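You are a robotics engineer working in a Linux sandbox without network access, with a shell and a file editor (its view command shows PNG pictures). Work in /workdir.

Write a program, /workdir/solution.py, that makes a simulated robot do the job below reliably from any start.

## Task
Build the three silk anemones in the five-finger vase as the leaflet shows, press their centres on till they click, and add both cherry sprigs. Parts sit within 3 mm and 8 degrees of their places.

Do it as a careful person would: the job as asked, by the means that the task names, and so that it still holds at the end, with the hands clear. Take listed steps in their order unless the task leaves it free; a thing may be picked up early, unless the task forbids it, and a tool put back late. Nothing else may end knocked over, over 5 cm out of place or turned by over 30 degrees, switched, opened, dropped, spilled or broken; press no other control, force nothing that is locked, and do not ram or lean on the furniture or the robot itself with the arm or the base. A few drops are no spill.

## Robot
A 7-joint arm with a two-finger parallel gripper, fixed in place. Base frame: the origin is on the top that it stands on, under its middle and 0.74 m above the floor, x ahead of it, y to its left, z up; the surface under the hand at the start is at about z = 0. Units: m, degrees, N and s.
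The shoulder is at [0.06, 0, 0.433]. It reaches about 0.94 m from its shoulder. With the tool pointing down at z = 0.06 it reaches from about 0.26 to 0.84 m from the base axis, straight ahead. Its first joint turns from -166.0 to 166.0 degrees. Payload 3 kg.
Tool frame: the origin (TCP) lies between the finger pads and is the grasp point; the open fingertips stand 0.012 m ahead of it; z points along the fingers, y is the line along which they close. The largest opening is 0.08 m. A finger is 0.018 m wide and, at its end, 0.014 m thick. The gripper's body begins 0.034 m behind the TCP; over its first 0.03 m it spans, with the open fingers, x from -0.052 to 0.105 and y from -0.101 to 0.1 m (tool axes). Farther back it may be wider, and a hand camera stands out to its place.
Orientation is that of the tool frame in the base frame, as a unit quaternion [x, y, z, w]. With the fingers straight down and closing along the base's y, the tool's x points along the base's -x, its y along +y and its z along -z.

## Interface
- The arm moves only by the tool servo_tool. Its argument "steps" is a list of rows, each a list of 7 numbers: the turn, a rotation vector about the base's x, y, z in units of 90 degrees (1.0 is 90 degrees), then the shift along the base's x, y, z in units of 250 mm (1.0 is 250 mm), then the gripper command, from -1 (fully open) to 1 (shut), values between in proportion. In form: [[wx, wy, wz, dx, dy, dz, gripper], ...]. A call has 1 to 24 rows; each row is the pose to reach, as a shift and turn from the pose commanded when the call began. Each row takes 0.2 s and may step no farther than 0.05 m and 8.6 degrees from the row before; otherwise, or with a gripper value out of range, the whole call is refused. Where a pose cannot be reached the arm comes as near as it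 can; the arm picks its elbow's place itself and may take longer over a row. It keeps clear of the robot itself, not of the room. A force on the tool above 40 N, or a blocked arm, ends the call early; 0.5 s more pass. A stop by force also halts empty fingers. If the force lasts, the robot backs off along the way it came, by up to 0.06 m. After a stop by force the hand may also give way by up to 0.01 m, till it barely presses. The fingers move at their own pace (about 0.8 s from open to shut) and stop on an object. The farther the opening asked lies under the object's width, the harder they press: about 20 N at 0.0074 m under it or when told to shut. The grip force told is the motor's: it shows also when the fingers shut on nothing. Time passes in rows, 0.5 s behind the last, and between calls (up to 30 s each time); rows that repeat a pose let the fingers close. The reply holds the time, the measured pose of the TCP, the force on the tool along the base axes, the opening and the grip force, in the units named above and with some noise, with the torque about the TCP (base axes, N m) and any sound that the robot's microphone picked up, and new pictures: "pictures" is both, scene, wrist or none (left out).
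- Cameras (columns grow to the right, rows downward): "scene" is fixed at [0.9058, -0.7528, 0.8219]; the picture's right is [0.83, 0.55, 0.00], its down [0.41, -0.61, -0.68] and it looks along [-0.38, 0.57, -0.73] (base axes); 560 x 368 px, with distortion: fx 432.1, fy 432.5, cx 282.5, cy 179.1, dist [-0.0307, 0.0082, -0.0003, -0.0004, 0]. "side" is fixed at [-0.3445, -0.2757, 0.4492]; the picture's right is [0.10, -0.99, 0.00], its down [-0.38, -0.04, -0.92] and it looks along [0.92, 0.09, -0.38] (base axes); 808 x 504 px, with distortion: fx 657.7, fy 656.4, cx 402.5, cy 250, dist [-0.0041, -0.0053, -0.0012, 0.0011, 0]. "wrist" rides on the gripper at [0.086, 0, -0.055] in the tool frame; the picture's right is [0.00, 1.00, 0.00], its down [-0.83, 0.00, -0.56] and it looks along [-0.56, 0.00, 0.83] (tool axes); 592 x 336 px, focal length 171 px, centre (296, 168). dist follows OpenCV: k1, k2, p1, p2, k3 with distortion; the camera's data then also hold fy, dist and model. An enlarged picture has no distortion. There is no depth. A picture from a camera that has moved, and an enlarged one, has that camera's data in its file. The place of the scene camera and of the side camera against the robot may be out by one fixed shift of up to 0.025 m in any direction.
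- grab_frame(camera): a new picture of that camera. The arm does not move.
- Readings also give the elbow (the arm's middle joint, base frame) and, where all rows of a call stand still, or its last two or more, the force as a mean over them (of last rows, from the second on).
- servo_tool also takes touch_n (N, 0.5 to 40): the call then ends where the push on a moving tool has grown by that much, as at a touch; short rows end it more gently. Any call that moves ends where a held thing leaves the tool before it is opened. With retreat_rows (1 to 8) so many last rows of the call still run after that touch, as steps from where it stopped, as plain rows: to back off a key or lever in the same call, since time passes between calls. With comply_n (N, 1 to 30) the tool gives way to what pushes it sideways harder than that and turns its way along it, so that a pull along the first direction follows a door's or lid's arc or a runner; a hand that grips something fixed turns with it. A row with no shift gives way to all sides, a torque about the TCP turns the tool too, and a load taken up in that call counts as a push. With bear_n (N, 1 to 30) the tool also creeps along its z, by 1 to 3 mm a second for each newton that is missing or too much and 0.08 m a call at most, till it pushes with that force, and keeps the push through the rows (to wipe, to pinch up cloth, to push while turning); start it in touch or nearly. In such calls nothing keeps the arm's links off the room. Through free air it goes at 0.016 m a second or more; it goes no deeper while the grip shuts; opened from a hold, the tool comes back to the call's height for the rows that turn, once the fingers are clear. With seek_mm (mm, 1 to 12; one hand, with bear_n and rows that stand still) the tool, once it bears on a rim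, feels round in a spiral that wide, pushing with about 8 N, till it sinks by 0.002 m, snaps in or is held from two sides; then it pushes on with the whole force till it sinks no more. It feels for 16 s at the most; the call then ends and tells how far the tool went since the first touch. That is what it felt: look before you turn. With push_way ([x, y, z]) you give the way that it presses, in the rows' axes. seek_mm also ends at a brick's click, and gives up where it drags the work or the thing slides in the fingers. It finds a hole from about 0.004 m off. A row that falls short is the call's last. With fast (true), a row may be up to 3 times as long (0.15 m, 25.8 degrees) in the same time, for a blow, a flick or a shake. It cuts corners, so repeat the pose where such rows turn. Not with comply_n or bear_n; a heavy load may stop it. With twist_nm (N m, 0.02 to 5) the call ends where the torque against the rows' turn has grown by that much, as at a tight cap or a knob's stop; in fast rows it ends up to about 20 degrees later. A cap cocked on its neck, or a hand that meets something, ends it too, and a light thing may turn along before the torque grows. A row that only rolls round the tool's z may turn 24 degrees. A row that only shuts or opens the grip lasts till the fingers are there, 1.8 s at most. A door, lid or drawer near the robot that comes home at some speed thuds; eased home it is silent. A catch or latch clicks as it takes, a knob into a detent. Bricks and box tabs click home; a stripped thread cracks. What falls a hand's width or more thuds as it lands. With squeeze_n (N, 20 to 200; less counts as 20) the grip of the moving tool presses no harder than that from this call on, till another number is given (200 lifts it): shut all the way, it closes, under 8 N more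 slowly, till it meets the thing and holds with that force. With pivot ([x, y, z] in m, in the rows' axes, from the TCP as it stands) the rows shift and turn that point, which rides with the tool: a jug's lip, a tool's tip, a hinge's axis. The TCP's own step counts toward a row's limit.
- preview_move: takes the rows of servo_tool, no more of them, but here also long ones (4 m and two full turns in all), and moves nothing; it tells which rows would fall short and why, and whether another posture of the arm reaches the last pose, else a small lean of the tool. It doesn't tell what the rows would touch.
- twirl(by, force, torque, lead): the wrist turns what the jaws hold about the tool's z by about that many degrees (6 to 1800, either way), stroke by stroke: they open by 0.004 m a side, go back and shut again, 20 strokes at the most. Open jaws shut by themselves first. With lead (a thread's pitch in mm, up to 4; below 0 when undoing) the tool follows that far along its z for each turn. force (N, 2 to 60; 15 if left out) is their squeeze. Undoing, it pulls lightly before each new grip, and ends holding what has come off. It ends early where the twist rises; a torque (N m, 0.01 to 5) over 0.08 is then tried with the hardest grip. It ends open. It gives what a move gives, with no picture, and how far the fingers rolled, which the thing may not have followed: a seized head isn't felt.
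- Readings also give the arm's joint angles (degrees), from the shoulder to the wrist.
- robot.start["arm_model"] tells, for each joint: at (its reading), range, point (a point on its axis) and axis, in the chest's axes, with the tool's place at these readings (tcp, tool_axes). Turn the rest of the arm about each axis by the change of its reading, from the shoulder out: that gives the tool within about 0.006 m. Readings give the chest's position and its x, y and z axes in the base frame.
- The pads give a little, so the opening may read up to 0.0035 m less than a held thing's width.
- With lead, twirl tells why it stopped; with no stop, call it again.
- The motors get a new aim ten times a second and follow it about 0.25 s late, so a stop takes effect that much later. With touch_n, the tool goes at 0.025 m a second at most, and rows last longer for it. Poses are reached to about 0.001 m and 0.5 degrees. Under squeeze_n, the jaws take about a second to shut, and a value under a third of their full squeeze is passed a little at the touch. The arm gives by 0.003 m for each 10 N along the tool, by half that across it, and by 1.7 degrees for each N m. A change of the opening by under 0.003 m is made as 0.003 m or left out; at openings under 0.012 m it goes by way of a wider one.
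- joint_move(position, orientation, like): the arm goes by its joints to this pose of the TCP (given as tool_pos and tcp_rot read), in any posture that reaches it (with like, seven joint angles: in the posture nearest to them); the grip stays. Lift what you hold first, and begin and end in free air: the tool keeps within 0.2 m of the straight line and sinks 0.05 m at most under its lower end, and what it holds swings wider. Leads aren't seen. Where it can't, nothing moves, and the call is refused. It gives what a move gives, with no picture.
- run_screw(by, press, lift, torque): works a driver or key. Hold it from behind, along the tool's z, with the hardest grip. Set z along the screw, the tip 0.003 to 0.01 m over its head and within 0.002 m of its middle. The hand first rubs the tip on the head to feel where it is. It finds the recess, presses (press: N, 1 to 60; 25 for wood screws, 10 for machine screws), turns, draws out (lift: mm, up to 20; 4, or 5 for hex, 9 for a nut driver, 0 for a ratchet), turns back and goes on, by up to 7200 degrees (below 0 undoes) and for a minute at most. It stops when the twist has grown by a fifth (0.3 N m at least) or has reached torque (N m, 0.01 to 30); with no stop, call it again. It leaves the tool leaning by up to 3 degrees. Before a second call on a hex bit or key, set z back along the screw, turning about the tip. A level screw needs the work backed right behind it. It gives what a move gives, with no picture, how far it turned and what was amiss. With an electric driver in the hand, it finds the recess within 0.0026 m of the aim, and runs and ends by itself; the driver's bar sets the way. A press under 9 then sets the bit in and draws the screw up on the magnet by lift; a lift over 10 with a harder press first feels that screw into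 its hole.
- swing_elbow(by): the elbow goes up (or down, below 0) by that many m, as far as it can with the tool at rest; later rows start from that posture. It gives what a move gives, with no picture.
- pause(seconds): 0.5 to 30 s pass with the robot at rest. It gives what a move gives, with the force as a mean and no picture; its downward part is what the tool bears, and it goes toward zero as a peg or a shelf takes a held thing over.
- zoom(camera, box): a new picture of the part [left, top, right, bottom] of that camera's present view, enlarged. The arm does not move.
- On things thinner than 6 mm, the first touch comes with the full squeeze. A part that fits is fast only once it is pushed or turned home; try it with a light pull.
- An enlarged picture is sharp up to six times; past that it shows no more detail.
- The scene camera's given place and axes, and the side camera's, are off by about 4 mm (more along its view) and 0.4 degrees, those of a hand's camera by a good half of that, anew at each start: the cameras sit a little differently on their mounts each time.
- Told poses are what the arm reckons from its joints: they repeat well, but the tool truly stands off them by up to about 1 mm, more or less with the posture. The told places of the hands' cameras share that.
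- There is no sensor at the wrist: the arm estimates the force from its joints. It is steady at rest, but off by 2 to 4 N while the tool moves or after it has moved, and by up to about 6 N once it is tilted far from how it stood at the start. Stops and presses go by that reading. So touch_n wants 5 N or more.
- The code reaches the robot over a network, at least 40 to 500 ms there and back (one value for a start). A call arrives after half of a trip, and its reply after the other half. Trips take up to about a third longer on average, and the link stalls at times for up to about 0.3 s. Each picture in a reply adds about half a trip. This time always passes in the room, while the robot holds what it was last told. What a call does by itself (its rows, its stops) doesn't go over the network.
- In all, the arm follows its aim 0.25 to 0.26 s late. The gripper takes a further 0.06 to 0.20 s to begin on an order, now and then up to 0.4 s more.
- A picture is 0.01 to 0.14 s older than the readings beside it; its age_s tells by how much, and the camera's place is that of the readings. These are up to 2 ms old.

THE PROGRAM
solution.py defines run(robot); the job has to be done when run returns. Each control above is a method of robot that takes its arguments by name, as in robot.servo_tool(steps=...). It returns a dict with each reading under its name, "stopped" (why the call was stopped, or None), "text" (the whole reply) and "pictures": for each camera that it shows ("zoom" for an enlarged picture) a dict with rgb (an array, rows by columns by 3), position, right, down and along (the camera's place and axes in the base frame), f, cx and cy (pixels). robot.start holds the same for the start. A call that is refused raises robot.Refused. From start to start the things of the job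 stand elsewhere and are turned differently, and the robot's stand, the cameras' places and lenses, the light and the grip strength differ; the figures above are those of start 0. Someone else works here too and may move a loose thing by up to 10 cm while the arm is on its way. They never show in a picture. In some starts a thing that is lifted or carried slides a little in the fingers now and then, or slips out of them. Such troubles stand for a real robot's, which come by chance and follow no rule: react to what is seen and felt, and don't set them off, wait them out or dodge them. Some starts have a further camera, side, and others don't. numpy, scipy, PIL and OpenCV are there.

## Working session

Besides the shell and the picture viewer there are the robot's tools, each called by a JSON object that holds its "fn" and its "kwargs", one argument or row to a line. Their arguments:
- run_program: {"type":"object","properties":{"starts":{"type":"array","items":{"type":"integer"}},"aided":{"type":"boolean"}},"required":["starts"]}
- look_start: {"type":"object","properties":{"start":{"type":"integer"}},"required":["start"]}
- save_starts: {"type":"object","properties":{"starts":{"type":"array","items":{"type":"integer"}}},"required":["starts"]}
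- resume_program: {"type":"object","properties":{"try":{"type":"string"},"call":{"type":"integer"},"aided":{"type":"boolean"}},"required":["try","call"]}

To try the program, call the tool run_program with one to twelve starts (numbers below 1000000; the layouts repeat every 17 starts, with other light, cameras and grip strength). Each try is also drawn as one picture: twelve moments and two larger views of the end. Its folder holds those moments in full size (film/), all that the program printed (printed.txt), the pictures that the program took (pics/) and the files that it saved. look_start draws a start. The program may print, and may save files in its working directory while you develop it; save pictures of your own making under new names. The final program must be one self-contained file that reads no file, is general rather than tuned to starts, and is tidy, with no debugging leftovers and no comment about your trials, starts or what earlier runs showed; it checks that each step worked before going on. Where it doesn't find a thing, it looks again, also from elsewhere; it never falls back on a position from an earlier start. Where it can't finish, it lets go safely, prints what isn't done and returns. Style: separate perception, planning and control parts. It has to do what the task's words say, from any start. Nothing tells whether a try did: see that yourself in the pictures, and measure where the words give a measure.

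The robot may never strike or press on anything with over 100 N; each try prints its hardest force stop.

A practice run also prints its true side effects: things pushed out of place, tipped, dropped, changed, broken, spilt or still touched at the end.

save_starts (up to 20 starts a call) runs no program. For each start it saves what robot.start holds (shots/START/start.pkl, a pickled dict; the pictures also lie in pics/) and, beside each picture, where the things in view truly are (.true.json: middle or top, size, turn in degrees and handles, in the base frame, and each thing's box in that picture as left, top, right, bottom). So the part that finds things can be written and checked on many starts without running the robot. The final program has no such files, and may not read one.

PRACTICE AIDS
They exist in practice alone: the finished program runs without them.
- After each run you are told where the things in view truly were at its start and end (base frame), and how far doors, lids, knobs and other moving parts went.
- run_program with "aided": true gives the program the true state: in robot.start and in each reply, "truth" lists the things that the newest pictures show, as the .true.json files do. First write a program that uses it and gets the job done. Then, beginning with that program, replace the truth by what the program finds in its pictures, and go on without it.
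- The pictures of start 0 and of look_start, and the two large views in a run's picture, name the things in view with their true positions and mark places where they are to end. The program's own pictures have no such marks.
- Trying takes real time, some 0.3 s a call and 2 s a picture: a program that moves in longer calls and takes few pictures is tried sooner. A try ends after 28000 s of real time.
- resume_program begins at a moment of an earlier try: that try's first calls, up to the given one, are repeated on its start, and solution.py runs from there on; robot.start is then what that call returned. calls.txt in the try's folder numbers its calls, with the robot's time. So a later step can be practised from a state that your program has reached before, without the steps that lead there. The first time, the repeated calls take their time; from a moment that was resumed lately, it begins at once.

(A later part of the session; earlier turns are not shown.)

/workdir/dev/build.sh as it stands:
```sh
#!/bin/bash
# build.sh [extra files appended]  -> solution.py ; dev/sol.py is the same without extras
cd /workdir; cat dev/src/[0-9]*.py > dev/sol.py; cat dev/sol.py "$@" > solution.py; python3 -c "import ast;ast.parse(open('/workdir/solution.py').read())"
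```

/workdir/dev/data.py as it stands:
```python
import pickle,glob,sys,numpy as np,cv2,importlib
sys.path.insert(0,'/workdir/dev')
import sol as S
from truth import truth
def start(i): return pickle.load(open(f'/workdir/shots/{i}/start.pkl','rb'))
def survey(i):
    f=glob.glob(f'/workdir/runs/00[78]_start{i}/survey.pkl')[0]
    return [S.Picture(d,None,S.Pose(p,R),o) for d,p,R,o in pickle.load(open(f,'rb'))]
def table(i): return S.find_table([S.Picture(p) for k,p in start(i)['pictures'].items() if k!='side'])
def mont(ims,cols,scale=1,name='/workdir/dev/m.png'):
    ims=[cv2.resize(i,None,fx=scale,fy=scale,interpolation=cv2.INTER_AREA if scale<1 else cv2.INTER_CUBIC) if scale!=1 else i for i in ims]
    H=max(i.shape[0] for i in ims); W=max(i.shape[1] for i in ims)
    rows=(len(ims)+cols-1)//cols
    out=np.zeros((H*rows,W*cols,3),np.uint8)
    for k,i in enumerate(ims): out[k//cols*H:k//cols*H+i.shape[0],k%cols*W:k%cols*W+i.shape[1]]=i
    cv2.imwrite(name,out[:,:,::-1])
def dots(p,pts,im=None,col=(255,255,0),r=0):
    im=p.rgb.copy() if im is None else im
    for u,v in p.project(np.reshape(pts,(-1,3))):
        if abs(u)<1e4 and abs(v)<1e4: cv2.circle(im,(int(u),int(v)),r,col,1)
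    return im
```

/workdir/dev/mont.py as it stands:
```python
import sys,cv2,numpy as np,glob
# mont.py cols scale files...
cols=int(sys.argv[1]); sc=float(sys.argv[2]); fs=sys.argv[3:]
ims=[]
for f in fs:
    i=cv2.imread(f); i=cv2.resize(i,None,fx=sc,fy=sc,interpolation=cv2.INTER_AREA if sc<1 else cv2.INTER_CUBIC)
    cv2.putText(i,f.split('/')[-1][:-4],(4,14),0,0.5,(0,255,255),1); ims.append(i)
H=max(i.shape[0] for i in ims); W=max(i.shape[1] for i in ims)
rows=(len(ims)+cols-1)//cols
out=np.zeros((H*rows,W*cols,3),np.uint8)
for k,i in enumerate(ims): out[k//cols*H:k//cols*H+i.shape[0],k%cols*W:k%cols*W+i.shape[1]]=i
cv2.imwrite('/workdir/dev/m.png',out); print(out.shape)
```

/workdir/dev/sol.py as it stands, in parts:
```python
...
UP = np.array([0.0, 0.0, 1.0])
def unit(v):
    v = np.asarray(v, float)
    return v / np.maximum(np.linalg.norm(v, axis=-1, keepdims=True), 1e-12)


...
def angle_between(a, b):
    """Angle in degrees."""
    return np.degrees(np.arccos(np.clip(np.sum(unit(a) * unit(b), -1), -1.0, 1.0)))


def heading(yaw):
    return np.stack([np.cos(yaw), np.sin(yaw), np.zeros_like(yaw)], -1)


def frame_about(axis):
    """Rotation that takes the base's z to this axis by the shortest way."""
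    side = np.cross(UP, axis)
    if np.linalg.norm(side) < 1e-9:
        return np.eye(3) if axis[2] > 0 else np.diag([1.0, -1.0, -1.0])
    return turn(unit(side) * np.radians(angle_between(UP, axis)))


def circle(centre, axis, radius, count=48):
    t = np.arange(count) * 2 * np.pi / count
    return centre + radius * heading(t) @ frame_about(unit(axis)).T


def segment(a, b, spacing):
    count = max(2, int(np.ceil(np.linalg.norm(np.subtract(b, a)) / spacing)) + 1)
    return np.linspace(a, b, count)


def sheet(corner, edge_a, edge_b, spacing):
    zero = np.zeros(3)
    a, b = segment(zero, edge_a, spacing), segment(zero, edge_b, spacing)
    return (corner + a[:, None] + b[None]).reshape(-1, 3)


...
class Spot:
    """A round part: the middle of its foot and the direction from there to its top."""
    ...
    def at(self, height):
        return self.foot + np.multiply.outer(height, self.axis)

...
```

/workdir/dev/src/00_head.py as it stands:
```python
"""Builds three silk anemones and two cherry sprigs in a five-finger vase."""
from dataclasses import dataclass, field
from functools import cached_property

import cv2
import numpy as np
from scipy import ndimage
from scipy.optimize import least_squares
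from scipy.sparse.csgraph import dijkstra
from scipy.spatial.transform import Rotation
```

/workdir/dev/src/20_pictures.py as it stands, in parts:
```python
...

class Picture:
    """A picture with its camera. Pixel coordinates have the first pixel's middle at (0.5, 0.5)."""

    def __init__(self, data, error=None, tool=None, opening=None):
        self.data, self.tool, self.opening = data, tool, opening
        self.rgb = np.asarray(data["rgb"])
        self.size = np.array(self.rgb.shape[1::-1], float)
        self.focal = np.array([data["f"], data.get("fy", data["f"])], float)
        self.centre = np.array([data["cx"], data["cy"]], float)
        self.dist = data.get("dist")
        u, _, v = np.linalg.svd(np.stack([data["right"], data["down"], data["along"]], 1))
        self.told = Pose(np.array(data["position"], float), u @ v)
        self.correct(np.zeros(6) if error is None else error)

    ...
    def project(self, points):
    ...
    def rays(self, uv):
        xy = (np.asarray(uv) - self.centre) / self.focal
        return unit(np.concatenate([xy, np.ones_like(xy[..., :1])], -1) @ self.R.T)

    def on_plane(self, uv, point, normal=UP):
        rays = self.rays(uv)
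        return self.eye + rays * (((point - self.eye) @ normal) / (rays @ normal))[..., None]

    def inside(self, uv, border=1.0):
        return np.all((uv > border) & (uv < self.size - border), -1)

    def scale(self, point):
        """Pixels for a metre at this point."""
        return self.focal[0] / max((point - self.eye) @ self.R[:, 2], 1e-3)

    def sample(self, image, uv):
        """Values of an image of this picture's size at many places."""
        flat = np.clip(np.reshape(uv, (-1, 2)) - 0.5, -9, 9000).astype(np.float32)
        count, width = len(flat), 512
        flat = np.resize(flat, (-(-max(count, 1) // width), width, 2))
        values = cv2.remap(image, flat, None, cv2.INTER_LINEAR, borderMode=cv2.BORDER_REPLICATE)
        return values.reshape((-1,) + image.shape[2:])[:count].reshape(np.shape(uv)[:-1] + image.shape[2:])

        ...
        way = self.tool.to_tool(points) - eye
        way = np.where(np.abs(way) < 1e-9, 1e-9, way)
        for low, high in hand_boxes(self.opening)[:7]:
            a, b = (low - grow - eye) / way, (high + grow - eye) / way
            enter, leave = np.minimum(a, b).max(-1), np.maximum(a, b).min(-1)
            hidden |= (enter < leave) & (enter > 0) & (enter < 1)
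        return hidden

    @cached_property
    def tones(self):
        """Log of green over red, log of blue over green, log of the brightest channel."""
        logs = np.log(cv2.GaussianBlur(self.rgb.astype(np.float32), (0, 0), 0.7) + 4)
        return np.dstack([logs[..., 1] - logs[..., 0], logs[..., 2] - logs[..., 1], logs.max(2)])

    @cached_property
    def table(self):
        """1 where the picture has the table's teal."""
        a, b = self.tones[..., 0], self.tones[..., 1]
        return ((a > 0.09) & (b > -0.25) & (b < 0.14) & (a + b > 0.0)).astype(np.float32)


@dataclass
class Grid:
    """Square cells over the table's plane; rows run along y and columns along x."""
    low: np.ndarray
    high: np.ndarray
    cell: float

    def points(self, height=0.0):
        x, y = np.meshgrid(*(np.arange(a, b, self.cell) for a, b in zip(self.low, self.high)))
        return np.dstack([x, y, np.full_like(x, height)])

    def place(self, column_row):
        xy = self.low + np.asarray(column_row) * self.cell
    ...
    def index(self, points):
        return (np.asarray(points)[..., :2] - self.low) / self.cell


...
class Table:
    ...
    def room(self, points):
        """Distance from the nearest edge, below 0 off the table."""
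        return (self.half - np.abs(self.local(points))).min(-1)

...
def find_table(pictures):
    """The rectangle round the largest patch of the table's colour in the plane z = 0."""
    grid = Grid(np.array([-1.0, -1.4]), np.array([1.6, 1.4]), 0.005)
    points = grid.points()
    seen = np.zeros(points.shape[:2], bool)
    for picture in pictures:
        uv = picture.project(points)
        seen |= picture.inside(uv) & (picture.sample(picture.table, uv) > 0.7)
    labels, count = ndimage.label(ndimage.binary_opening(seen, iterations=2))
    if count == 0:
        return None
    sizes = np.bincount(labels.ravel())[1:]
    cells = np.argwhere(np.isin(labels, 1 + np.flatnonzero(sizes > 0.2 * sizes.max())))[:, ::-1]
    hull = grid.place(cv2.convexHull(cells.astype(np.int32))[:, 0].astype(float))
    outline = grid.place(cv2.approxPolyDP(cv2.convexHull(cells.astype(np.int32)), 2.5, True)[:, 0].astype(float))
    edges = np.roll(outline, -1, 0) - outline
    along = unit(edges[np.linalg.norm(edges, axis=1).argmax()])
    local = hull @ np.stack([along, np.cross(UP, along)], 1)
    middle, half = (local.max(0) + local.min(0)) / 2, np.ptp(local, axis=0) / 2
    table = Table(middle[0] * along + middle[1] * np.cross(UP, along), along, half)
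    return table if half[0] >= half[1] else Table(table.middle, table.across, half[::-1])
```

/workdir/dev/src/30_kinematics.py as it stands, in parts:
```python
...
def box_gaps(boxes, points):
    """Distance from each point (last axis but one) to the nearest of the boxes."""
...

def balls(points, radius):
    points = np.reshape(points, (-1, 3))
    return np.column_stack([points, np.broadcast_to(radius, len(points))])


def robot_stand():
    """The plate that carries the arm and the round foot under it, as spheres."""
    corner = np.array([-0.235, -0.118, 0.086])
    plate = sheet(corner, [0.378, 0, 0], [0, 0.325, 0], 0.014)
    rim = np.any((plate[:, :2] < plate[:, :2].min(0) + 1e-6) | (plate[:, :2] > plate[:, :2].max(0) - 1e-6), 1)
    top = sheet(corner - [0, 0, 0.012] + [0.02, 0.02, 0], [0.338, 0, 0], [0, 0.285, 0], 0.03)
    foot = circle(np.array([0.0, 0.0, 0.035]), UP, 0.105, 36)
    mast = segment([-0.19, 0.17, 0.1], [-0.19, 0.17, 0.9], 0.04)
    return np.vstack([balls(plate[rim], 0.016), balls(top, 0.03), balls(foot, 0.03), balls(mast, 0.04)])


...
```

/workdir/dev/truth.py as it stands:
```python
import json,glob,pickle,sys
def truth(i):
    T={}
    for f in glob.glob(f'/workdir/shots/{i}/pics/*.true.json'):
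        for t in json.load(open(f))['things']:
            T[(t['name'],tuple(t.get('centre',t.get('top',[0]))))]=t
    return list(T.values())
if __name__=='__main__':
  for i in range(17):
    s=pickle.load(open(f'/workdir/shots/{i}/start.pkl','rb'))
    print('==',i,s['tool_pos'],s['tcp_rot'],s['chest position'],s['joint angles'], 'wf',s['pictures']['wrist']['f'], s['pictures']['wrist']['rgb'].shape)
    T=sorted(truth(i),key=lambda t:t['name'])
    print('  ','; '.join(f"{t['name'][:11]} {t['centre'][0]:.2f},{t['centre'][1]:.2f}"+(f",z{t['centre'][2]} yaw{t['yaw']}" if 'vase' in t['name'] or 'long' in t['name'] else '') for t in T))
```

```bash
cd /workdir/dev; python3 - <<'E'
s=open('src/20_pictures.py').read()
a=s.index("    @cached_property\n    def tones"); b=s.index("@dataclass\nclass Grid")
s=s[:a]+'''    @cached_property
    def tones(self):
        """Log of green over red, of blue over green and of the brightest channel; the table's
        teal, where enough of it shows, takes out the camera's colour cast."""
        logs = np.log(cv2.GaussianBlur(self.rgb.astype(np.float32), (0, 0), 0.7) + 4)
        a, b = logs[..., 1] - logs[..., 0], logs[..., 2] - logs[..., 1]
        teal = (a > 0.05) & (b > -0.22) & (b < 0.14) & (a + b > -0.04)
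        if teal.mean() > 0.04:
            a = a - np.clip(np.median(a[teal]) - 0.22, -0.07, 0.07)
            b = b - np.clip(np.median(b[teal]) + 0.05, -0.05, 0.05)
        return np.dstack([a, b, logs.max(2)]).astype(np.float32)

    def colour(self, name):
        """1 where the picture clearly has this colour, 0 where it clearly has not."""
        if name not in self._colours:
            margins = COLOURS[name](self.tones[..., 0], self.tones[..., 1])
            self._colours[name] = np.clip(0.5 + np.minimum.reduce(margins) / 2, 0, 1).astype(np.float32)
        return self._colours[name]

    def colour_at(self, name, points, unseen=np.nan):
        uv = self.project(points)
        return np.where(self.inside(uv), self.sample(self.colour(name), uv), unseen)


'''+s[b:]
s=s.replace("class Picture:",'''# For each colour, the margins by which the tones a and b lie inside its bounds.
COLOURS = {
    "table": lambda a, b: [(a - 0.075) / 0.05, (b + 0.24) / 0.08, (0.16 - b) / 0.1, (a + b + 0.05) / 0.07],
    "red": lambda a, b: [(-0.5 - a) / 0.3, (b + 0.38) / 0.1, (0.2 - b) / 0.08],
    "blue": lambda a, b: [(b - 0.24) / 0.16, (a + 0.08) / 0.1],
    "green": lambda a, b: [(-0.25 - b) / 0.12, (a - 0.06) / 0.08],
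    "pink": lambda a, b: [(-0.2 - a) / 0.15, (b - 0.04) / 0.08],
    "wood": lambda a, b: [(-0.04 - a) / 0.08, (-0.3 - b) / 0.1],
    "plain": lambda a, b: [(0.075 - a) / 0.05, (a + 0.3) / 0.08, (b + 0.38) / 0.08, (0.26 - b) / 0.08],
}


class Picture:''')
s=s.replace('''        self.dist = data.get("dist")
''','''        self.dist = data.get("dist")
        self._colours = {}
''')
s=s.replace('''        uv = picture.project(points)
        seen |= picture.inside(uv) & (picture.sample(picture.table, uv) > 0.7)
''','''        seen |= picture.colour_at("table", points, 0.0) > 0.8
''')
open('src/20_pictures.py','w').write(s)
E
cat > src/15_things.py <<'E'

# ======================================================================================
# The things of the job: their shapes, and what is known of where they are
# ======================================================================================

def balls(points, radius):
    points = np.reshape(points, (-1, 3))
    return np.column_stack([points, np.broadcast_to(radius, len(points))])


@dataclass(frozen=True, eq=False)
class Kind:
    """A round part; its outline is a list of (height, radius) from the foot up."""
    name: str
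    outline: tuple

    @property
    def height(self):
        return self.outline[-1][0]

    @property
    def radius(self):
        return max(radius for _, radius in self.outline)

    def radius_at(self, height):
        return np.interp(height, *np.transpose(self.outline))

    @cached_property
    def spheres(self):
        """Spheres that cover the part as it stands at the origin."""
        found = []
        for height in np.linspace(0.001, self.height - 0.001, int(self.height / 0.004) + 2):
            radius = self.radius_at(height)
            if radius < 0.005:
                found.append(balls(UP * height, radius))
            else:
                found.append(balls(circle(UP * height, UP, radius - 0.001, int(radius / 0.0008)), 0.0015))
        return np.vstack(found)


PIN_LENGTH, PIN_RADIUS, COLLAR_RADIUS, SHAFT_RADIUS = 0.0266, 0.0028, 0.0068, 0.0035


def stem_kind(name, length):
    seat = length - PIN_LENGTH
    return Kind(name, ((0, SHAFT_RADIUS), (seat - 0.0084, SHAFT_RADIUS), (seat - 0.0024, COLLAR_RADIUS),
                       (seat, COLLAR_RADIUS), (seat + 1e-5, PIN_RADIUS), (length - 0.003, PIN_RADIUS),
                       (length, 0.00135)))


LONG_STEM, SHORT_STEM = stem_kind("long stem", 0.154), stem_kind("short stem", 0.118)
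SPRIG = Kind("sprig", ((0, SHAFT_RADIUS), (0.066, SHAFT_RADIUS), (0.07, 0.0095), (0.114, 0.0095)))
CALYX = Kind("calyx", ((0, 0.0135), (0.01, 0.0135)))
LARGE_RING = Kind("large ring", ((0, 0.0105), (0.007, 0.022), (0.014, 0.029), (0.018, 0.03)))
SMALL_RING = Kind("small ring", ((0, 0.0105), (0.006, 0.017), (0.012, 0.022), (0.016, 0.0225)))
CENTRE = Kind("centre", ((0, 0.006), (0.008, 0.009), (0.014, 0.009), (0.018, 0.006), (0.02, 0.002)))
STEMS, RINGS = (LONG_STEM, SHORT_STEM), (LARGE_RING, SMALL_RING)


@dataclass(eq=False)
class Part:
    kind: Kind
    colour: str
    spot: Spot
    placed: bool = False

    def __str__(self):
        return f"{self.colour} {self.kind.name}" if self.kind in RINGS else self.kind.name

    @property
    def middle(self):
        return self.spot.at(self.kind.height / 2)

    def spheres(self):
        local = self.kind.spheres
        return balls(self.spot.foot + local[:, :3] @ frame_about(self.spot.axis).T, local[:, 3])


@dataclass
class Fixture:
    """Something that stands on the table: its middle there and the heading of its long side."""
    middle: np.ndarray
    yaw: float

    @property
    def along(self):
        return heading(self.yaw)

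    @property
    def across(self):
        return heading(self.yaw + np.pi / 2)

    def place(self, local):
        return self.middle + np.asarray(local) @ np.stack([self.along, self.across, UP])

    def local(self, points):
        return (points - self.middle) @ np.stack([self.along, self.across, UP], 1)

    def spheres(self):
        local = self.shape()
        return balls(self.place(local[:, :3]), local[:, 3])


class Vase(Fixture):
    SIZE = (0.22, 0.076)
    MOUTHS = np.array([(-0.0839, 0, 0.07605), (-0.0418, 0, 0.0769), (0, 0, 0.0772),
                       (0.0418, 0, 0.0769), (0.0839, 0, 0.07605)])
    LEANS = np.radians([-15.2, -7.5, 0.0, 7.5, 15.2])
    RIM_RADIUS, FUNNEL_RADIUS, BORE_RADIUS, FUNNEL_DEPTH = 0.0115, 0.0066, 0.00407, 0.0026

    def mouth(self, tube):
        lean = self.LEANS[tube]
        return Spot(self.place(self.MOUTHS[tube]), self.along * np.sin(lean) + UP * np.cos(lean))

    @classmethod
    def shape(cls):
        found = [balls(segment([-0.06, 0, 0.02], [0.06, 0, 0.02], 0.012), 0.039),
                 balls([(-0.082, 0, 0.024), (0.082, 0, 0.024)], 0.031)]
        for tube in range(5):
            mouth = cls(np.zeros(3), 0.0).mouth(tube)
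            found += [balls(mouth.at(np.array([-0.012, -0.02, -0.028])), 0.0125),
                      balls(circle(mouth.at(-0.002), mouth.axis, 0.01, 12), 0.0025)]
        return np.vstack(found)


class Rack(Fixture):
    SIZE, HEIGHT, FLOOR = (0.222, 0.044), 0.024, 0.006
    HOLES = np.arange(-2, 3) * 0.044

    def hole(self, index):
        return Spot(self.place([self.HOLES[index], 0, self.FLOOR]), UP)

    @classmethod
    def shape(cls):
        length, width = np.subtract(cls.SIZE, 0.008)
        top = sheet(np.array([-length / 2, -width / 2, cls.HEIGHT - 0.004]), [length, 0, 0], [0, width, 0], 0.009)
        return np.vstack([balls(top, 0.006), balls(segment([-0.09, 0, 0.003], [0.09, 0, 0.003], 0.012), 0.023)])


class Leaflet(Fixture):
    """Its middle is that of the front edge; it leans back towards across."""
    WIDTH, DEPTH, TOP = 0.422, 0.19, np.array([0.0, 0.151, 0.265])

    @classmethod
    def shape(cls):
        left, width = np.array([0.008 - cls.WIDTH / 2, 0.01, -0.005]), [cls.WIDTH - 0.016, 0, 0]
        back = left + [0, cls.DEPTH - 0.02, 0]
        return np.vstack([balls(sheet(left, width, cls.TOP, 0.02), 0.016),
                          balls(sheet(back, width, left + cls.TOP - back, 0.03), 0.02),
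                          balls(sheet(left, width, back - left, 0.025), 0.016)])
E
python3 - <<'E'
s=open('/workdir/dev/src/30_kinematics.py').read()
a=s.index("def balls("); b=s.index("def robot_stand")
open('/workdir/dev/src/30_kinematics.py','w').write(s[:a]+s[b:])
E
cat > src/22_survey.py <<'E'


# ======================================================================================
# Perception: finding the things in pictures from above
# ======================================================================================

def solid_share(pictures, points, colours):
    """Above 0 where no picture shows bare table, by the share of them that show these colours."""
    bare = np.array([picture.colour_at("table", points) for picture in pictures])
    share = np.array([sum(picture.colour_at(name, points) for name in colours) for picture in pictures])
    views = np.isfinite(bare).sum(0)
    return (1 - np.nan_to_num(bare).max(0)) * np.minimum(np.nansum(share, 0) / np.maximum(views, 1) * 1.5, 1)


def patch(low, high, weight):
    """Points that fill a rectangle, with weights that sum to the given one."""
    points = sheet(np.array([*low, 0.0]), [high[0] - low[0], 0, 0], [0, high[1] - low[1], 0], 0.004)
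    return balls(points, weight / len(points))


def bar_pattern(length, width, squareness):
    """Weighted points that score 1 on a lone bar of this size."""
    points = patch((-length / 2 - 0.016, -width / 2 - 0.016), (length / 2 + 0.016, width / 2 + 0.016), 1)[:, :3]

    def within(grow):
        return np.sum(np.abs(points[:, :2] / [length / 2 + grow, width / 2 + grow]) ** squareness, 1) < 1
    inner, band = within(0), within(0.016) & ~within(0)
    return balls(points, inner / inner.sum() - band / band.sum())[inner | band]


def match_pattern(evidence, grid, pattern, yaws):
    """Where the weighted points score most on the map: (score, middle, yaw)."""
    evidence = evidence.astype(np.float32)
    reach = int(np.linalg.norm(pattern[:, :2], axis=1).max() / grid.cell) + 2
    best = (-np.inf, None, None)
    for yaw in yaws:
        cells = np.rint(Fixture(np.zeros(3), yaw).place(pattern[:, :3])[:, :2] / grid.cell).astype(int) + reach
        kernel = np.zeros((2 * reach + 1,) * 2, np.float32)
        np.add.at(kernel, (cells[:, 1], cells[:, 0]), pattern[:, 3])
        _, score, _, cell = cv2.minMaxLoc(cv2.filter2D(evidence, -1, kernel, borderType=cv2.BORDER_CONSTANT))
        best = max(best, (score, grid.place(np.array(cell, float)), yaw), key=lambda found: found[0])
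    smooth = cv2.GaussianBlur(evidence, (0, 0), 1.0)

    def loss(x):
        cells = grid.index(Fixture(best[1] + [x[0], x[1], 0], best[2] + 10 * x[2]).place(pattern[:, :3]))
        return -ndimage.map_coordinates(smooth, cells.T[::-1], order=1) @ pattern[:, 3]
    x = minimize(loss, np.zeros(3), method="Nelder-Mead",
                 options={"initial_simplex": np.eye(4, 3) * 0.003, "xatol": 2e-4, "fatol": 1e-3}).x
    return best[0], best[1] + [x[0], x[1], 0], best[2] + 10 * x[2]


def find_vase(pictures, table):
    grid = table.grid(0.004)
    points = grid.points(0.03)
    evidence = solid_share(pictures, points, ["plain"]) * (table.room(points) > 0)
    score, middle, yaw = match_pattern(evidence, grid, bar_pattern(*Vase.SIZE, 2.8), np.radians(range(0, 180, 4)))
    return Vase(middle, yaw) if score > 0.5 else None


def find_rack(pictures, table, vase):
    grid = table.grid(0.004)
    points = grid.points(Rack.HEIGHT - 0.004)
    evidence = solid_share(pictures, points, ["wood", "green", "pink"]) * (table.room(points) > 0.01)
    if vase is not None:
        evidence *= np.any(np.abs(vase.local(points)[..., :2]) > np.multiply(Vase.SIZE, 0.45), -1)
    score, middle, yaw = match_pattern(evidence, grid, bar_pattern(*Rack.SIZE, 12), np.radians(range(0, 180, 3)))
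    return Rack(middle, yaw) if score > 0.45 else None


def find_leaflet(pictures, table):
    grid = table.grid(0.005)
    points = grid.points(0.002)
    evidence = solid_share(pictures, points, ["plain"]) * (table.room(points) > 0)
    evidence *= box_gaps(np.array([STAND]) + [[-0.04], [0.04]], points + UP * 0.08) > 0
    half = Leaflet.WIDTH / 2
    pattern = np.vstack([patch((-half, 0.002), (half, 0.15), 0.5), patch((-half, 0.002), (half, 0.016), 0.5),
                         patch((-half, -0.02), (half, -0.002), -0.7),
                         patch((-half - 0.03, -0.01), (-half - 0.002, 0.06), -0.15),
                         patch((half + 0.002, -0.01), (half + 0.03, 0.06), -0.15)])
    score, middle, yaw = match_pattern(evidence, grid, pattern, np.radians(range(0, 360, 3)))
    return Leaflet(middle, yaw) if score > 0.6 else None


def rod_evidence(pictures, spot, colour, low, high):
    """How surely the colour runs along the spot's axis between two heights, in each picture."""
    shares = []
    for picture in pictures:
        points = spot.at(np.linspace(low, high, 8))
        side = unit(np.cross(spot.axis, points[0] - picture.eye))
        values = picture.colour_at(colour, points[:, None] + np.linspace(-0.005, 0.005, 7)[:, None] * side)
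        if np.isfinite(values).all() and angle_between(picture.eye - points[0], spot.axis) > 12:
            shares.append(values.max(1).mean())
    return float(np.percentile(shares, 30)) if shares else 0.0


def find_racked(pictures, rack):
    """The stems and sprigs that stand in the rack."""
    holes = [rack.hole(index) for index in range(len(Rack.HOLES))]
    pink, green, tall = (np.array([rod_evidence(pictures, hole, *test) for hole in holes])
                         for test in (("pink", 0.082, 0.108), ("green", 0.05, 0.1), ("green", 0.118, 0.14)))
    sprigs = [i for i in np.argsort(green - pink)[:2] if pink[i] > 0.45]
    stems = [i for i in np.argsort(-tall) if i not in sprigs and green[i] > 0.4][:3]
    return ([Part(SPRIG, "pink", holes[i]) for i in sprigs]
            + [Part(LONG_STEM if i == stems[0] and tall[i] > 0.4 else SHORT_STEM, "green", holes[i]) for i in stems])


@dataclass
class Blob:
    """A patch of one colour with table round it, measured on the table."""
    colour: str
    middle: np.ndarray
    length: float
    width: float
    slant: float


def blobs_in(picture, table):
    masks = {name: picture.colour(name) > 0.5 for name in ("red", "blue", "green")}
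    hubs = ndimage.binary_dilation(ndimage.binary_fill_holes(masks["red"] | masks["blue"] | masks["green"]))
    masks["plain"] = (picture.colour("plain") > 0.5) & ~hubs
    found = []
    for colour, mask in masks.items():
        mask = cv2.morphologyEx(mask.astype(np.uint8), cv2.MORPH_OPEN, np.ones((2, 2), np.uint8), anchor=(0, 0))
        for contour in cv2.findContours(mask, cv2.RETR_EXTERNAL, cv2.CHAIN_APPROX_NONE)[0]:
            uv = contour[:, 0] - 0.5
            if len(uv) < 10 or not picture.inside(uv, 2).all() or np.any(picture.rays(uv)[:, 2] > -0.4):
                continue
            outline = picture.on_plane(uv, UP * 0.011)
            (x, y), sides, _ = cv2.minAreaRect((outline[:, :2] * 1000).astype(np.float32))
            middle = np.array([x / 1000, y / 1000, 0.0])
            width, length = np.sort(sides) / 1000 + 1 / picture.scale(middle)
            if table.room(middle) < 0 or not 0.009 < width <= length < 0.085:
                continue
            around = outline + unit((outline - middle) * [1, 1, 0]) * 0.007
            if np.mean(picture.colour_at("table", around, 0.0) > 0.3) < 0.5:
                continue
            if colour == "plain":
                inner = picture.sample(picture.tones, (uv + uv.mean(0)) / 2)[:, 2]
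                outer = picture.sample(picture.tones, picture.project(around))[:, 2]
                darker = np.median(outer) - np.median(inner)
                name = "dark" if darker > (0.1 if length < 0.035 else 0.6) else "white"
            else:
                name = colour
            found.append(Blob(name, middle, length, width, angle_between(picture.eye - middle, UP)))
    return found


def kind_of(blob):
    size = blob.width if blob.slant > 25 else (blob.width + blob.length) / 2
    if blob.length > 1.7 * blob.width + 0.006:
        return None
    if blob.colour == "dark":
        return CENTRE if 0.01 < size < 0.027 else None
    if blob.colour == "green":
        return CALYX if 0.018 < size < 0.036 else None
    return None if size < 0.033 else SMALL_RING if size < 0.0515 else LARGE_RING


def find_loose(pictures, table):
    """The small parts that lie on the table, the best seen first."""
    groups = []
    for blob in sorted((blob for picture in pictures for blob in blobs_in(picture, table) if kind_of(blob)),
                       key=lambda blob: blob.slant):
        group = next((group for group in groups if group[0].colour == blob.colour
                      and np.linalg.norm(group[0].middle - blob.middle) < 0.016), None)
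        group.append(blob) if group else groups.append([blob])
    parts = []
    for group in sorted(groups, key=len, reverse=True):
        weights = np.array([np.cos(np.radians(blob.slant)) ** 6 for blob in group])
        middle = weights @ [blob.middle for blob in group] / weights.sum()
        bare = [picture.colour_at("table", circle(middle + UP * 0.008, UP, 0.004, 8)).mean() > 0.8
                for picture in pictures]
        kinds = [kind_of(blob) for blob in group]
        kind = max(kinds, key=lambda kind: weights[[other is kind for other in kinds]].sum())
        if sum(bare) < len(group):
            parts.append(Part(kind, group[0].colour, Spot(middle, UP)))
    return parts
E
sed -i 's/from scipy.optimize import least_squares/from scipy.optimize import least_squares, minimize/' src/00_head.py
python3 - <<'E'
s=open('/workdir/dev/src/30_kinematics.py').read()
s=s.replace("def robot_stand():",'STAND = ((-0.24, -0.13, 0.07), (0.155, 0.22, 0.1))   # the plate that carries the arm, as a box\n\n\ndef robot_stand():')
open('/workdir/dev/src/30_kinematics.py','w').write(s)
E
./build.sh; cat > t_surv.py <<'E'
from data import *
import time
np.set_printoptions(precision=1,suppress=True,linewidth=200)
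for i in (map(int,sys.argv[1:]) if sys.argv[1:] else range(17)):
    t=time.time(); P=survey(i); T=S.find_table(P); tr=truth(i)
    V=S.find_vase(P,T); R=S.find_rack(P,T,V); L=S.find_leaflet(P,T); parts=(S.find_racked(P,R) if R else [])+S.find_loose(P,T)
    tv=[o for o in tr if 'vase' in o['name']][0]
    s=f"{i} {time.time()-t:.1f}s vase "+(f"{(V.middle-tv['centre'])[:2]*1e3} {(np.degrees(V.yaw)-tv['yaw']+90)%180-90:.1f}" if V else 'NONE')
    s+=' leaf '+(f"{T.local(L.middle)*100} {np.degrees(L.yaw):.0f}" if L else 'NONE')
    key={'long stem':'long f','short stem':'short f','sprig':'cherry','calyx':'calyx','large ring':'large','small ring':'small','centre':'flower c'}
    err={}
    for o in tr:
        for k,n in key.items():
            if o['name'].startswith(n):
                d=[np.linalg.norm(p.spot.foot[:2]-o['centre'][:2]) for p in parts if p.kind.name==k]
                err.setdefault(k,[]).append(min(d) if d else 1)
    from collections import Counter
    c=Counter(str(p) for p in parts)
    want={'long stem':1,'short stem':2,'sprig':2,'calyx':3,'centre':3,**{f'{a} {b} ring':1 for a in('red','white','blue') for b in('large','small')}}
    print(s,' '.join(f"{k[:5]}:{max(v)*1e3:.1f}" for k,v in err.items()),{k:c[k]-want.get(k,0) for k in {*want,*c} if c[k]!=want.get(k,0)})
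E
python3 t_surv.py
```

```text
0 1.0s vase [-1.2  4.9] 0.6 leaf [40.4 34.1] 174 short:44.3 calyx:7.8 large:10.4 small:12.5 long :1000.0 sprig:4.6 centr:8.3 {'calyx': 3, 'blue small ring': 1, 'centre': 1, 'long stem': -1, 'short stem': -1}
1 0.9s vase [-1.3 -2.3] -0.4 leaf [-35.1  -6.5] 187 short:3.0 calyx:9.4 large:7.8 small:6.2 long :3.0 sprig:3.0 centr:8.1 {}
2 0.9s vase [0.1 1.7] -0.4 leaf [26.2  9.9] 351 short:1.6 calyx:4.7 large:7.0 small:5.4 long :1.2 sprig:1.5 centr:2.8 {'calyx': 1}
3 0.9s vase [-1.1  1. ] 0.7 leaf [38.3 31. ] 191 short:0.9 calyx:2.1 large:7.3 small:4.6 long :1.3 sprig:1.2 centr:1.4 {}
4 0.9s vase [0.6 0.1] 0.8 leaf [33.4  8.1] 352 short:2.7 calyx:6.0 large:5.2 small:5.5 long :3.0 sprig:3.1 centr:5.4 {}
5 1.7s vase [ 5.2 -1.3] 0.2 leaf [31.4 11.4] 42 short:5.9 calyx:2.2 large:1.8 small:0.6 long :5.0 sprig:5.3 centr:1.3 {}
6 1.0s vase [-1.3 -0.1] -0.7 leaf [31.6  6.9] 341 short:4.1 calyx:9.7 large:7.2 small:7.8 long :3.7 sprig:3.1 centr:4.9 {}
7 1.0s vase [1.1 0.2] 0.5 leaf [35.7  4.6] 357 short:1.8 calyx:3.8 large:7.4 small:5.2 long :1000.0 sprig:1.4 centr:0.9 {'long stem': -1}
8 1.0s vase [ 1.1 -1.2] 1.0 leaf [29.3 11.9] 354 short:2.4 calyx:11.9 large:8.5 small:7.9 long :1.6 sprig:2.1 centr:7.2 {'white large ring': 1}
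9 1.1s vase [-0.5 -1.2] 0.8 leaf [38.6 34.7] 180 short:4.2 calyx:5.5 large:5.1 small:6.6 long :2.3 sprig:3.2 centr:1.7 {'white large ring': 1}
10 1.0s vase [ 0.1 -0.8] -0.2 leaf [36.1  5.5] 356 short:1.4 calyx:3.5 large:7.6 small:6.0 long :1.2 sprig:1.3 centr:3.8 {}
11 1.0s vase [ 0.8 -0.1] -0.0 leaf [39.7 34.6] 182 short:1.2 calyx:3.2 large:10.0 small:10.6 long :1.1 sprig:1.1 centr:3.8 {}
12 1.0s vase [-0.5  2.3] 1.0 leaf [38.5  5.6] 9 short:46.8 calyx:3.2 large:11.7 small:12.4 long :90.2 sprig:3.8 centr:1.0 {'short stem': -1}
13 1.0s vase [-1.3 -0.2] -0.8 leaf [27.8  9.9] 10 short:6.8 calyx:12.4 large:10.1 small:10.3 long :7.0 sprig:6.7 centr:13.5 {'red large ring': 1}
14 1.0s vase [1.1 3.1] -0.0 leaf [31.4  1. ] 1 short:1.6 calyx:9.2 large:6.9 small:7.8 long :4.4 sprig:4.8 centr:8.3 {}
15 1.0s vase [-2.8  1.5] 0.6 leaf [35.7  4.9] 358 short:2.3 calyx:4.4 large:4.0 small:3.5 long :1000.0 sprig:5.4 centr:2.8 {'long stem': -1}
16 1.8s vase [ 0.5 -1.6] -0.6 leaf [36.5  5.4] 57 short:2.7 calyx:5.3 large:9.6 small:7.9 long :3.2 sprig:3.1 centr:5.5 {}
```

```bash
cd /workdir/dev; python3 - <<'E'
s=open('src/22_survey.py').read()
s=s.replace('''        mask = cv2.morphologyEx(mask.astype(np.uint8), cv2.MORPH_OPEN, np.ones((2, 2), np.uint8), anchor=(0, 0))
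''','''        mask = ndimage.binary_opening(mask, np.ones((2, 2))).astype(np.uint8)
''').replace("contour[:, 0] - 0.5","contour[:, 0] + 0.5")
s=s.replace('''    evidence *= box_gaps(np.array([STAND]) + [[-0.04], [0.04]], points + UP * 0.08) > 0
''','''    evidence *= box_gaps(np.array([STAND]) + [[-0.04], [0.04]], points + UP * 0.08) > 0
    evidence -= np.max([picture.colour_at("table", points, 0.0) for picture in pictures], 0)
''').replace("return Leaflet(middle, yaw) if score > 0.6 else None","return Leaflet(middle, yaw) if score > 1.2 else None")
open('src/22_survey.py','w').write(s)
E
./build.sh; python3 t_surv.py; cat > a.py <<'E'
from data import *
ims=[]
for i in map(int,sys.argv[1:]):
    P=survey(i); T=S.find_table(P); V=S.find_vase(P,T); R=S.find_rack(P,T,V); L=S.find_leaflet(P,T); parts=S.find_loose(P,T)
    for p in P:
        im=p.rgb.copy()
        for b in S.blobs_in(p,T):
            k=S.kind_of(b); u,v=p.project(b.middle+S.UP*.011)
            cv2.putText(im,f"{b.colour[0]}{b.width*1e3:.0f}x{b.length*1e3:.0f}"+('' if k else '?'),(int(u)+8,int(v)),0,0.4,(255,255,0) if k else (0,0,0),1)
        for q in parts: dots(p,S.circle(q.middle,S.UP,q.kind.radius+.004),im,(255,0,255))
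        if L: dots(p,np.vstack([S.segment(L.place([s*.211,0,0]),L.place(L.TOP+[s*.211,0,0]),.005) for s in(1,-1)]),im,(255,0,0))
        ims.append(im)
mont(ims,3)
E
python3 a.py 0 8
```

```text
0 1.2s vase [-1.2  4.9] 0.6 leaf [30.8  5.6] 352 short:44.3 calyx:1.1 large:6.0 small:8.6 long :1000.0 sprig:4.6 centr:1.5 {'short stem': -1, 'long stem': -1}
1 1.1s vase [-1.3 -2.3] -0.4 leaf [-35.1  -6.5] 187 short:3.0 calyx:5.6 large:2.9 small:3.1 long :3.0 sprig:3.0 centr:5.0 {}
2 1.0s vase [0.1 1.7] -0.4 leaf [26.2  9.9] 351 short:1.6 calyx:4.4 large:2.1 small:1.3 long :1.2 sprig:1.5 centr:0.6 {}
3 1.1s vase [-1.1  1. ] 0.7 leaf [34.   8.5] 12 short:0.9 calyx:2.1 large:2.4 small:1.6 long :1.3 sprig:1.2 centr:0.9 {}
4 1.1s vase [0.6 0.1] 0.8 leaf [33.5  8.1] 352 short:2.7 calyx:5.5 large:4.6 small:3.7 long :3.0 sprig:3.1 centr:3.5 {}
5 1.9s vase [ 5.2 -1.3] 0.2 leaf [31.5 11.4] 42 short:5.9 calyx:7.1 large:7.8 small:6.3 long :5.0 sprig:5.3 centr:6.6 {}
6 1.1s vase [-1.3 -0.1] -0.7 leaf [31.6  6.9] 341 short:4.1 calyx:6.1 large:4.1 small:5.0 long :3.7 sprig:3.1 centr:3.3 {}
7 1.0s vase [1.1 0.2] 0.5 leaf [35.3  4.6] 357 short:1.8 calyx:2.8 large:4.6 small:4.5 long :1000.0 sprig:1.4 centr:0.8 {'long stem': -1}
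8 1.0s vase [ 1.1 -1.2] 1.0 leaf [29.4 11.9] 354 short:2.4 calyx:6.6 large:3.8 small:4.1 long :1.6 sprig:2.1 centr:2.6 {'white large ring': 1, 'calyx': 1}
9 1.0s vase [-0.5 -1.2] 0.8 leaf [30.7  7.9] 357 short:4.2 calyx:1.0 large:2.0 small:1.2 long :2.3 sprig:3.2 centr:0.7 {'white large ring': 1}
10 1.1s vase [ 0.1 -0.8] -0.2 leaf [35.3  5.5] 356 short:1.4 calyx:3.6 large:2.4 small:1.5 long :1.2 sprig:1.3 centr:2.0 {}
11 1.0s vase [ 0.8 -0.1] -0.0 leaf [32.1  7.9] 5 short:1.2 calyx:1.3 large:4.8 small:5.6 long :1.1 sprig:1.1 centr:2.0 {}
12 1.1s vase [-0.5  2.3] 1.0 leaf [38.1  5.6] 9 short:46.8 calyx:3.2 large:8.9 small:9.7 long :90.2 sprig:3.8 centr:0.9 {'short stem': -1}
13 1.1s vase [-1.3 -0.2] -0.8 leaf [27.8  9.9] 10 short:6.8 calyx:7.3 large:5.4 small:4.6 long :7.0 sprig:6.7 centr:6.4 {'red large ring': 1}
14 1.1s vase [1.1 3.1] -0.0 leaf [31.4  1. ] 1 short:1.6 calyx:5.3 large:6.9 small:3.9 long :4.4 sprig:4.8 centr:3.9 {}
15 1.1s vase [-2.8  1.5] 0.6 leaf [35.3  4.9] 358 short:2.3 calyx:3.2 large:2.2 small:3.0 long :1000.0 sprig:5.4 centr:3.0 {'long stem': -1}
16 1.9s vase [ 0.5 -1.6] -0.6 leaf [36.2  5.3] 57 short:2.7 calyx:1.5 large:4.6 small:3.1 long :3.2 sprig:3.1 centr:2.6 {}
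```

View /workdir/dev/m.png

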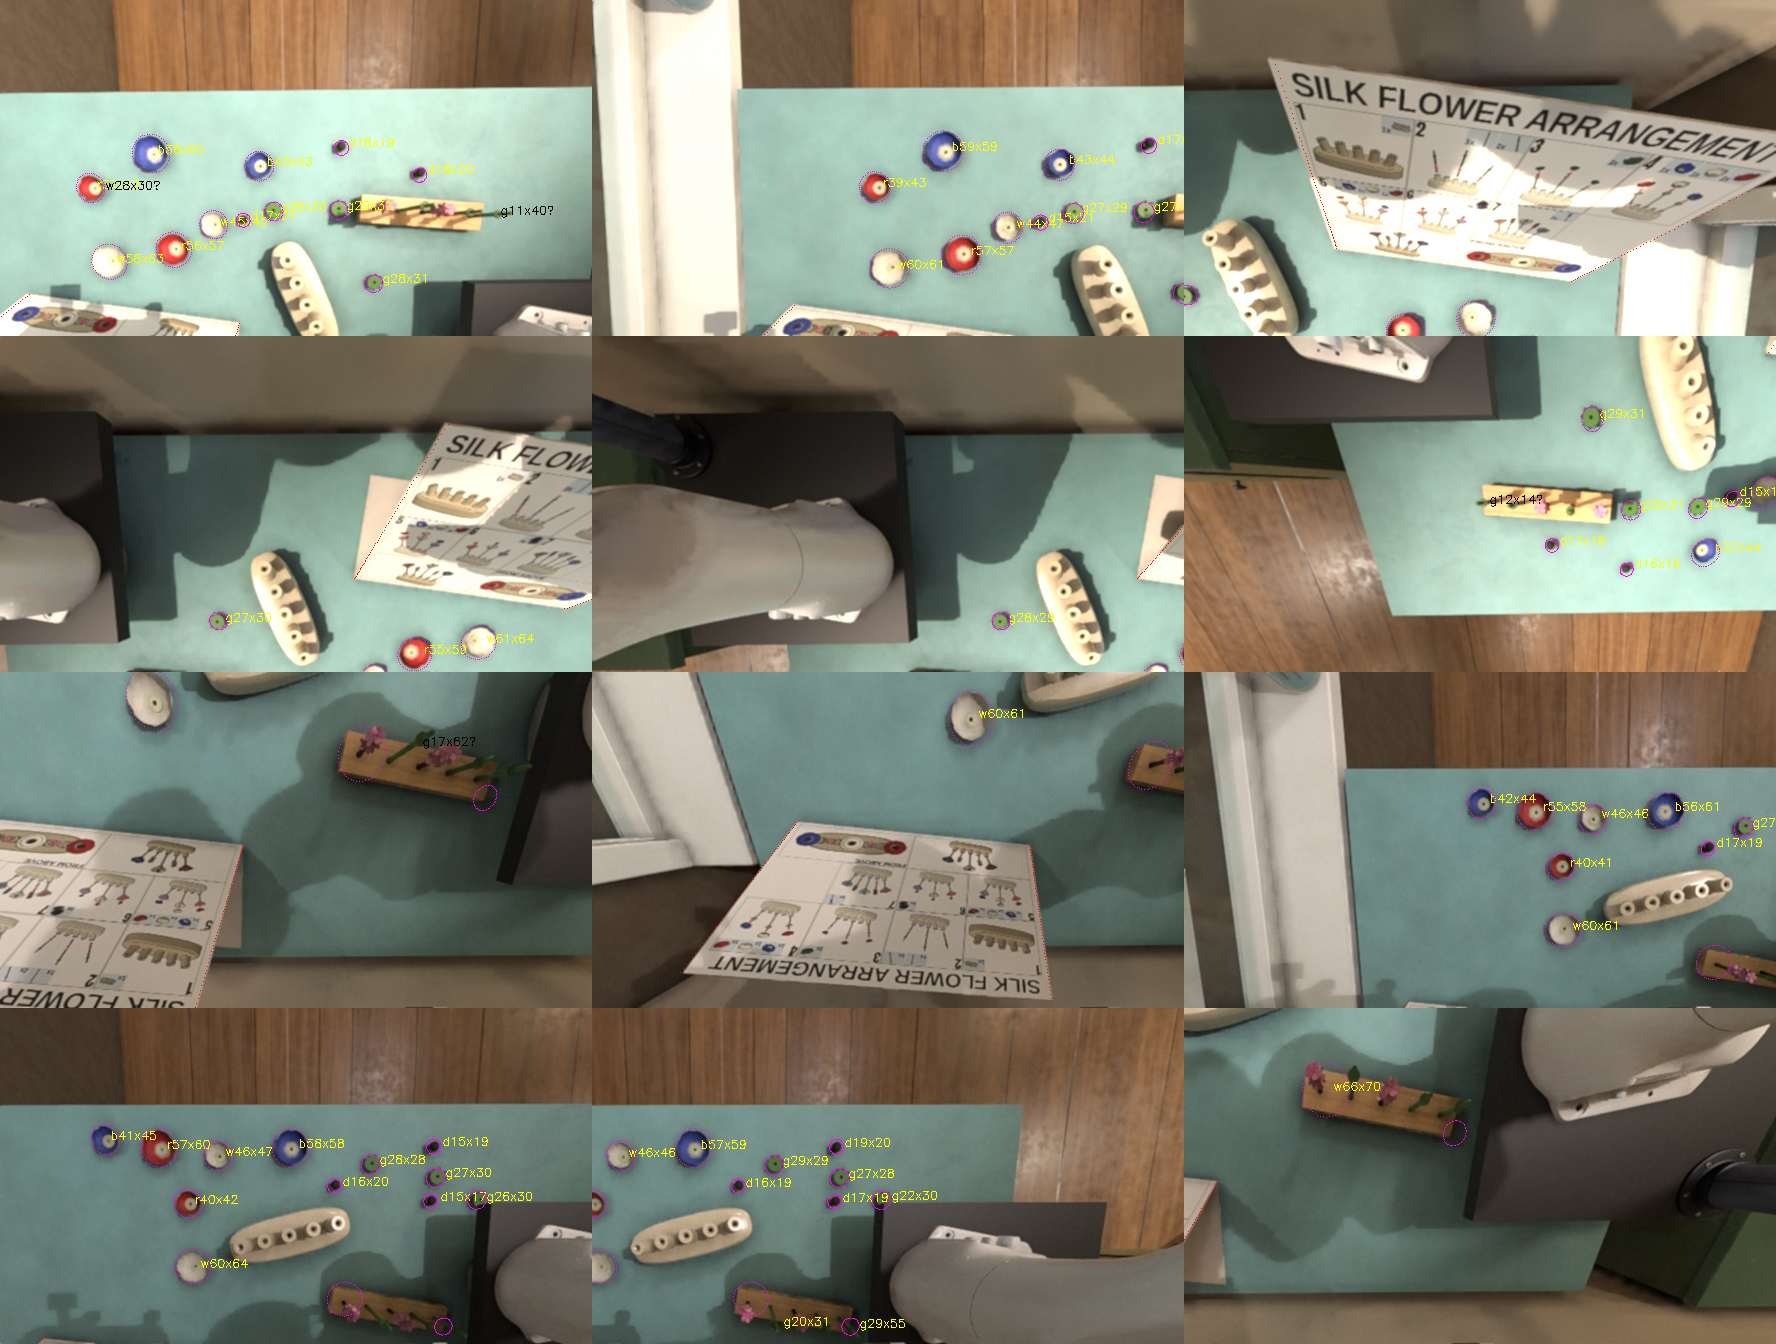

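```bash
cd /workdir; ls runs/003_start2 runs/004_start2 runs/005_start2 | tr '\n' ' '; cat dev/ba1.py | head -60
```

```text
runs/003_start2: a0.pkl a0.png a1.pkl a1.png a2.pkl a2.png a3.pkl a3.png a4.pkl a4.png a5.pkl a5.png a6.pkl a6.png a7.pkl a7.png a8.pkl a8.png a9.pkl a9.png b0.pkl b0.png b1.pkl b1.png b2.pkl b2.png b3.pkl b3.png calls.txt film film.png pics printed.txt solution.py  runs/004_start2: calls.txt f00.pkl f00.png f20.pkl f20.png f40.pkl f40.png f80.pkl f80.png film film.png p0.pkl p0.png p1.pkl p1.png p2.pkl p2.png p3.pkl p3.png pics printed.txt r0.pkl r0.png r1.pkl r1.png r2.pkl r2.png r3.pkl r3.png s0.pkl s0.png s1.pkl s1.png s2.pkl s2.png s3.pkl s3.png s4.pkl s4.png s5.pkl s5.png solution.py v00.pkl v00.png v01.pkl v01.png v02.pkl v02.png v03.pkl v03.png v04.pkl v04.png v05.pkl v05.png v06.pkl v06.png v07.pkl v07.png v08.pkl v08.png v09.pkl v09.png v10.pkl v10.png v11.pkl v11.png v12.pkl v12.png v13.pkl v13.png v14.pkl v14.png  runs/005_start2: calls.txt calyx0.pkl calyx0.png calyx1.pkl calyx1.png calyx2.pkl calyx2.png calyx3.pkl calyx3.png calyx4.pkl calyx4.png centre0.pkl centre0.png centre1.pkl centre1.png centre2.pkl centre2.png centre3.pkl centre3.png centre4.pkl centre4.png film film.png large0.pkl large0.png large1.pkl large1.png large2.pkl large2.png large3.pkl large3.png large4.pkl large4.png pics printed.txt small0.pkl small0.png small1.pkl small1.png small2.pkl small2.png small3.pkl small3.png small4.pkl small4.png solution.py sprig0.pkl sprig0.png sprig1.pkl sprig1.png sprig2.pkl sprig2.png stem0.pkl stem0.png stem1.pkl stem1.png stem2.pkl stem2.png stem3.pkl stem3.png from geo import *
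V=[load(f) for f in sorted(glob.glob('../runs/004_start2/v*.pkl'))]
for p in V[:3]:
    print(np.round(p['tool_R'].T@camR(p),4).T, p['tool_R'].T@(p['position']-p['tool_pos']))
yaw=np.radians(-91); ax=np.array([np.cos(yaw),np.sin(yaw),0]); C=np.array([0.394,-0.279,0])
# blobs
obs=[]
for j,p in enumerate(V):
    g=cv2.GaussianBlur(p['rgb'].astype(np.float32),(0,0),0.8); p['img']=g
    lum=g[...,0]
    for i in range(5):
        X=C+ax*(i-2)*0.041+[0,0,0.076]
        u,v=proj(p,X)
        if not(25<u<567 and 25<v<311): continue
        w=cv2.GaussianBlur(lum,(0,0),4)-cv2.GaussianBlur(lum,(0,0),10); x0,y0=int(u)-18,int(v)-18
        sub=w[y0:y0+37,x0:x0+37]; yy,xx=np.unravel_index(sub.argmin(),sub.shape)
        obs.append((j,i,x0+xx+.5,y0+yy+.5))
def res(x):
    return np.concatenate([proj(corr(V[j],x[:6]),x[6+3*i:9+3*i])-(u,v) for j,i,u,v in obs])
x=np.r_[np.zeros(6),np.concatenate([C+ax*(i-2)*0.041+[0,0,0.076] for i in range(5)])]
r=least_squares(res,x,loss='soft_l1',x_scale=1e-3); x=r.x; print(np.round(x*1e3,1),np.median(abs(r.fun)))
tilt=np.radians([-16,-8,0,8,16])
x=np.r_[x,tilt,np.zeros(5),0.0043]
side=np.cross([0,0,1],ax)
def nrm(x,i): return unit(np.array([0,0,1])+ax*np.tan(x[21+i])+side*np.tan(x[26+i]))
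for rng in (4,2.5,2):
    E=[]
    for j,i,_,_ in obs:
        uv=proj(corr(V[j],x[:6]),circle(x[6+3*i:9+3*i],nrm(x,i),x[31])); n=normals(uv)
        e,w=edges(V[j]['img'],uv,n,rng,1); E.append((j,i,e,n,w>15))
    def res(x):
        cs=[corr(p,x[:6]) for p in V]; cc=[circle(x[6+3*i:9+3*i],nrm(x,i),x[31]) for i in range(5)]
        return np.concatenate([(((proj(cs[j],cc[i])-e)*n).sum(1))*w for j,i,e,n,w in E])
    r=least_squares(res,x,loss='soft_l1',f_scale=0.3,x_scale=1e-3); x=r.x
    print(rng,np.round(x[:3]*1e3,2),np.round(np.degrees(x[3:6]),2),np.degrees(x[21:31]).round(1),x[31],np.median(abs(r.fun)))
H=x[6:21].reshape(5,3); print(H.round(4)); print(((H-H[2])@np.stack([ax,side,[0,0,1]],1)*1e3).round(2))
R=r.fun.reshape(len(E),-1)
for j in range(len(V)):
    idx=[k for k,e in enumerate(E) if e[0]==j]
    if not idx: continue
    n=np.concatenate([E[k][3][E[k][4]] for k in idx]); rr=np.concatenate([R[k][E[k][4]] for k in idx])
    d=np.linalg.lstsq(n,rr,rcond=None)[0]; print(j,len(idx),(d/V[j]['f']*np.linalg.norm(V[j]['position']-H[2])*1e3).round(2),V[j]['q'])
pickle.dump(x,open('ba1.pkl','wb'))
```

```bash
cd /workdir; R=runs/005_start2; python3 dev/mont.py 4 0.8 $R/calyx{0,1,2,3}.png $R/large{0,1}.png $R/small{0,3}.png $R/centre{0,1,3}.png $R/sprig{0,1}.png $R/stem{0,1}.png runs/004_start2/{v00,v05,r0,r2,s1}.png
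```

```text
(2030, 2584, 3)
```

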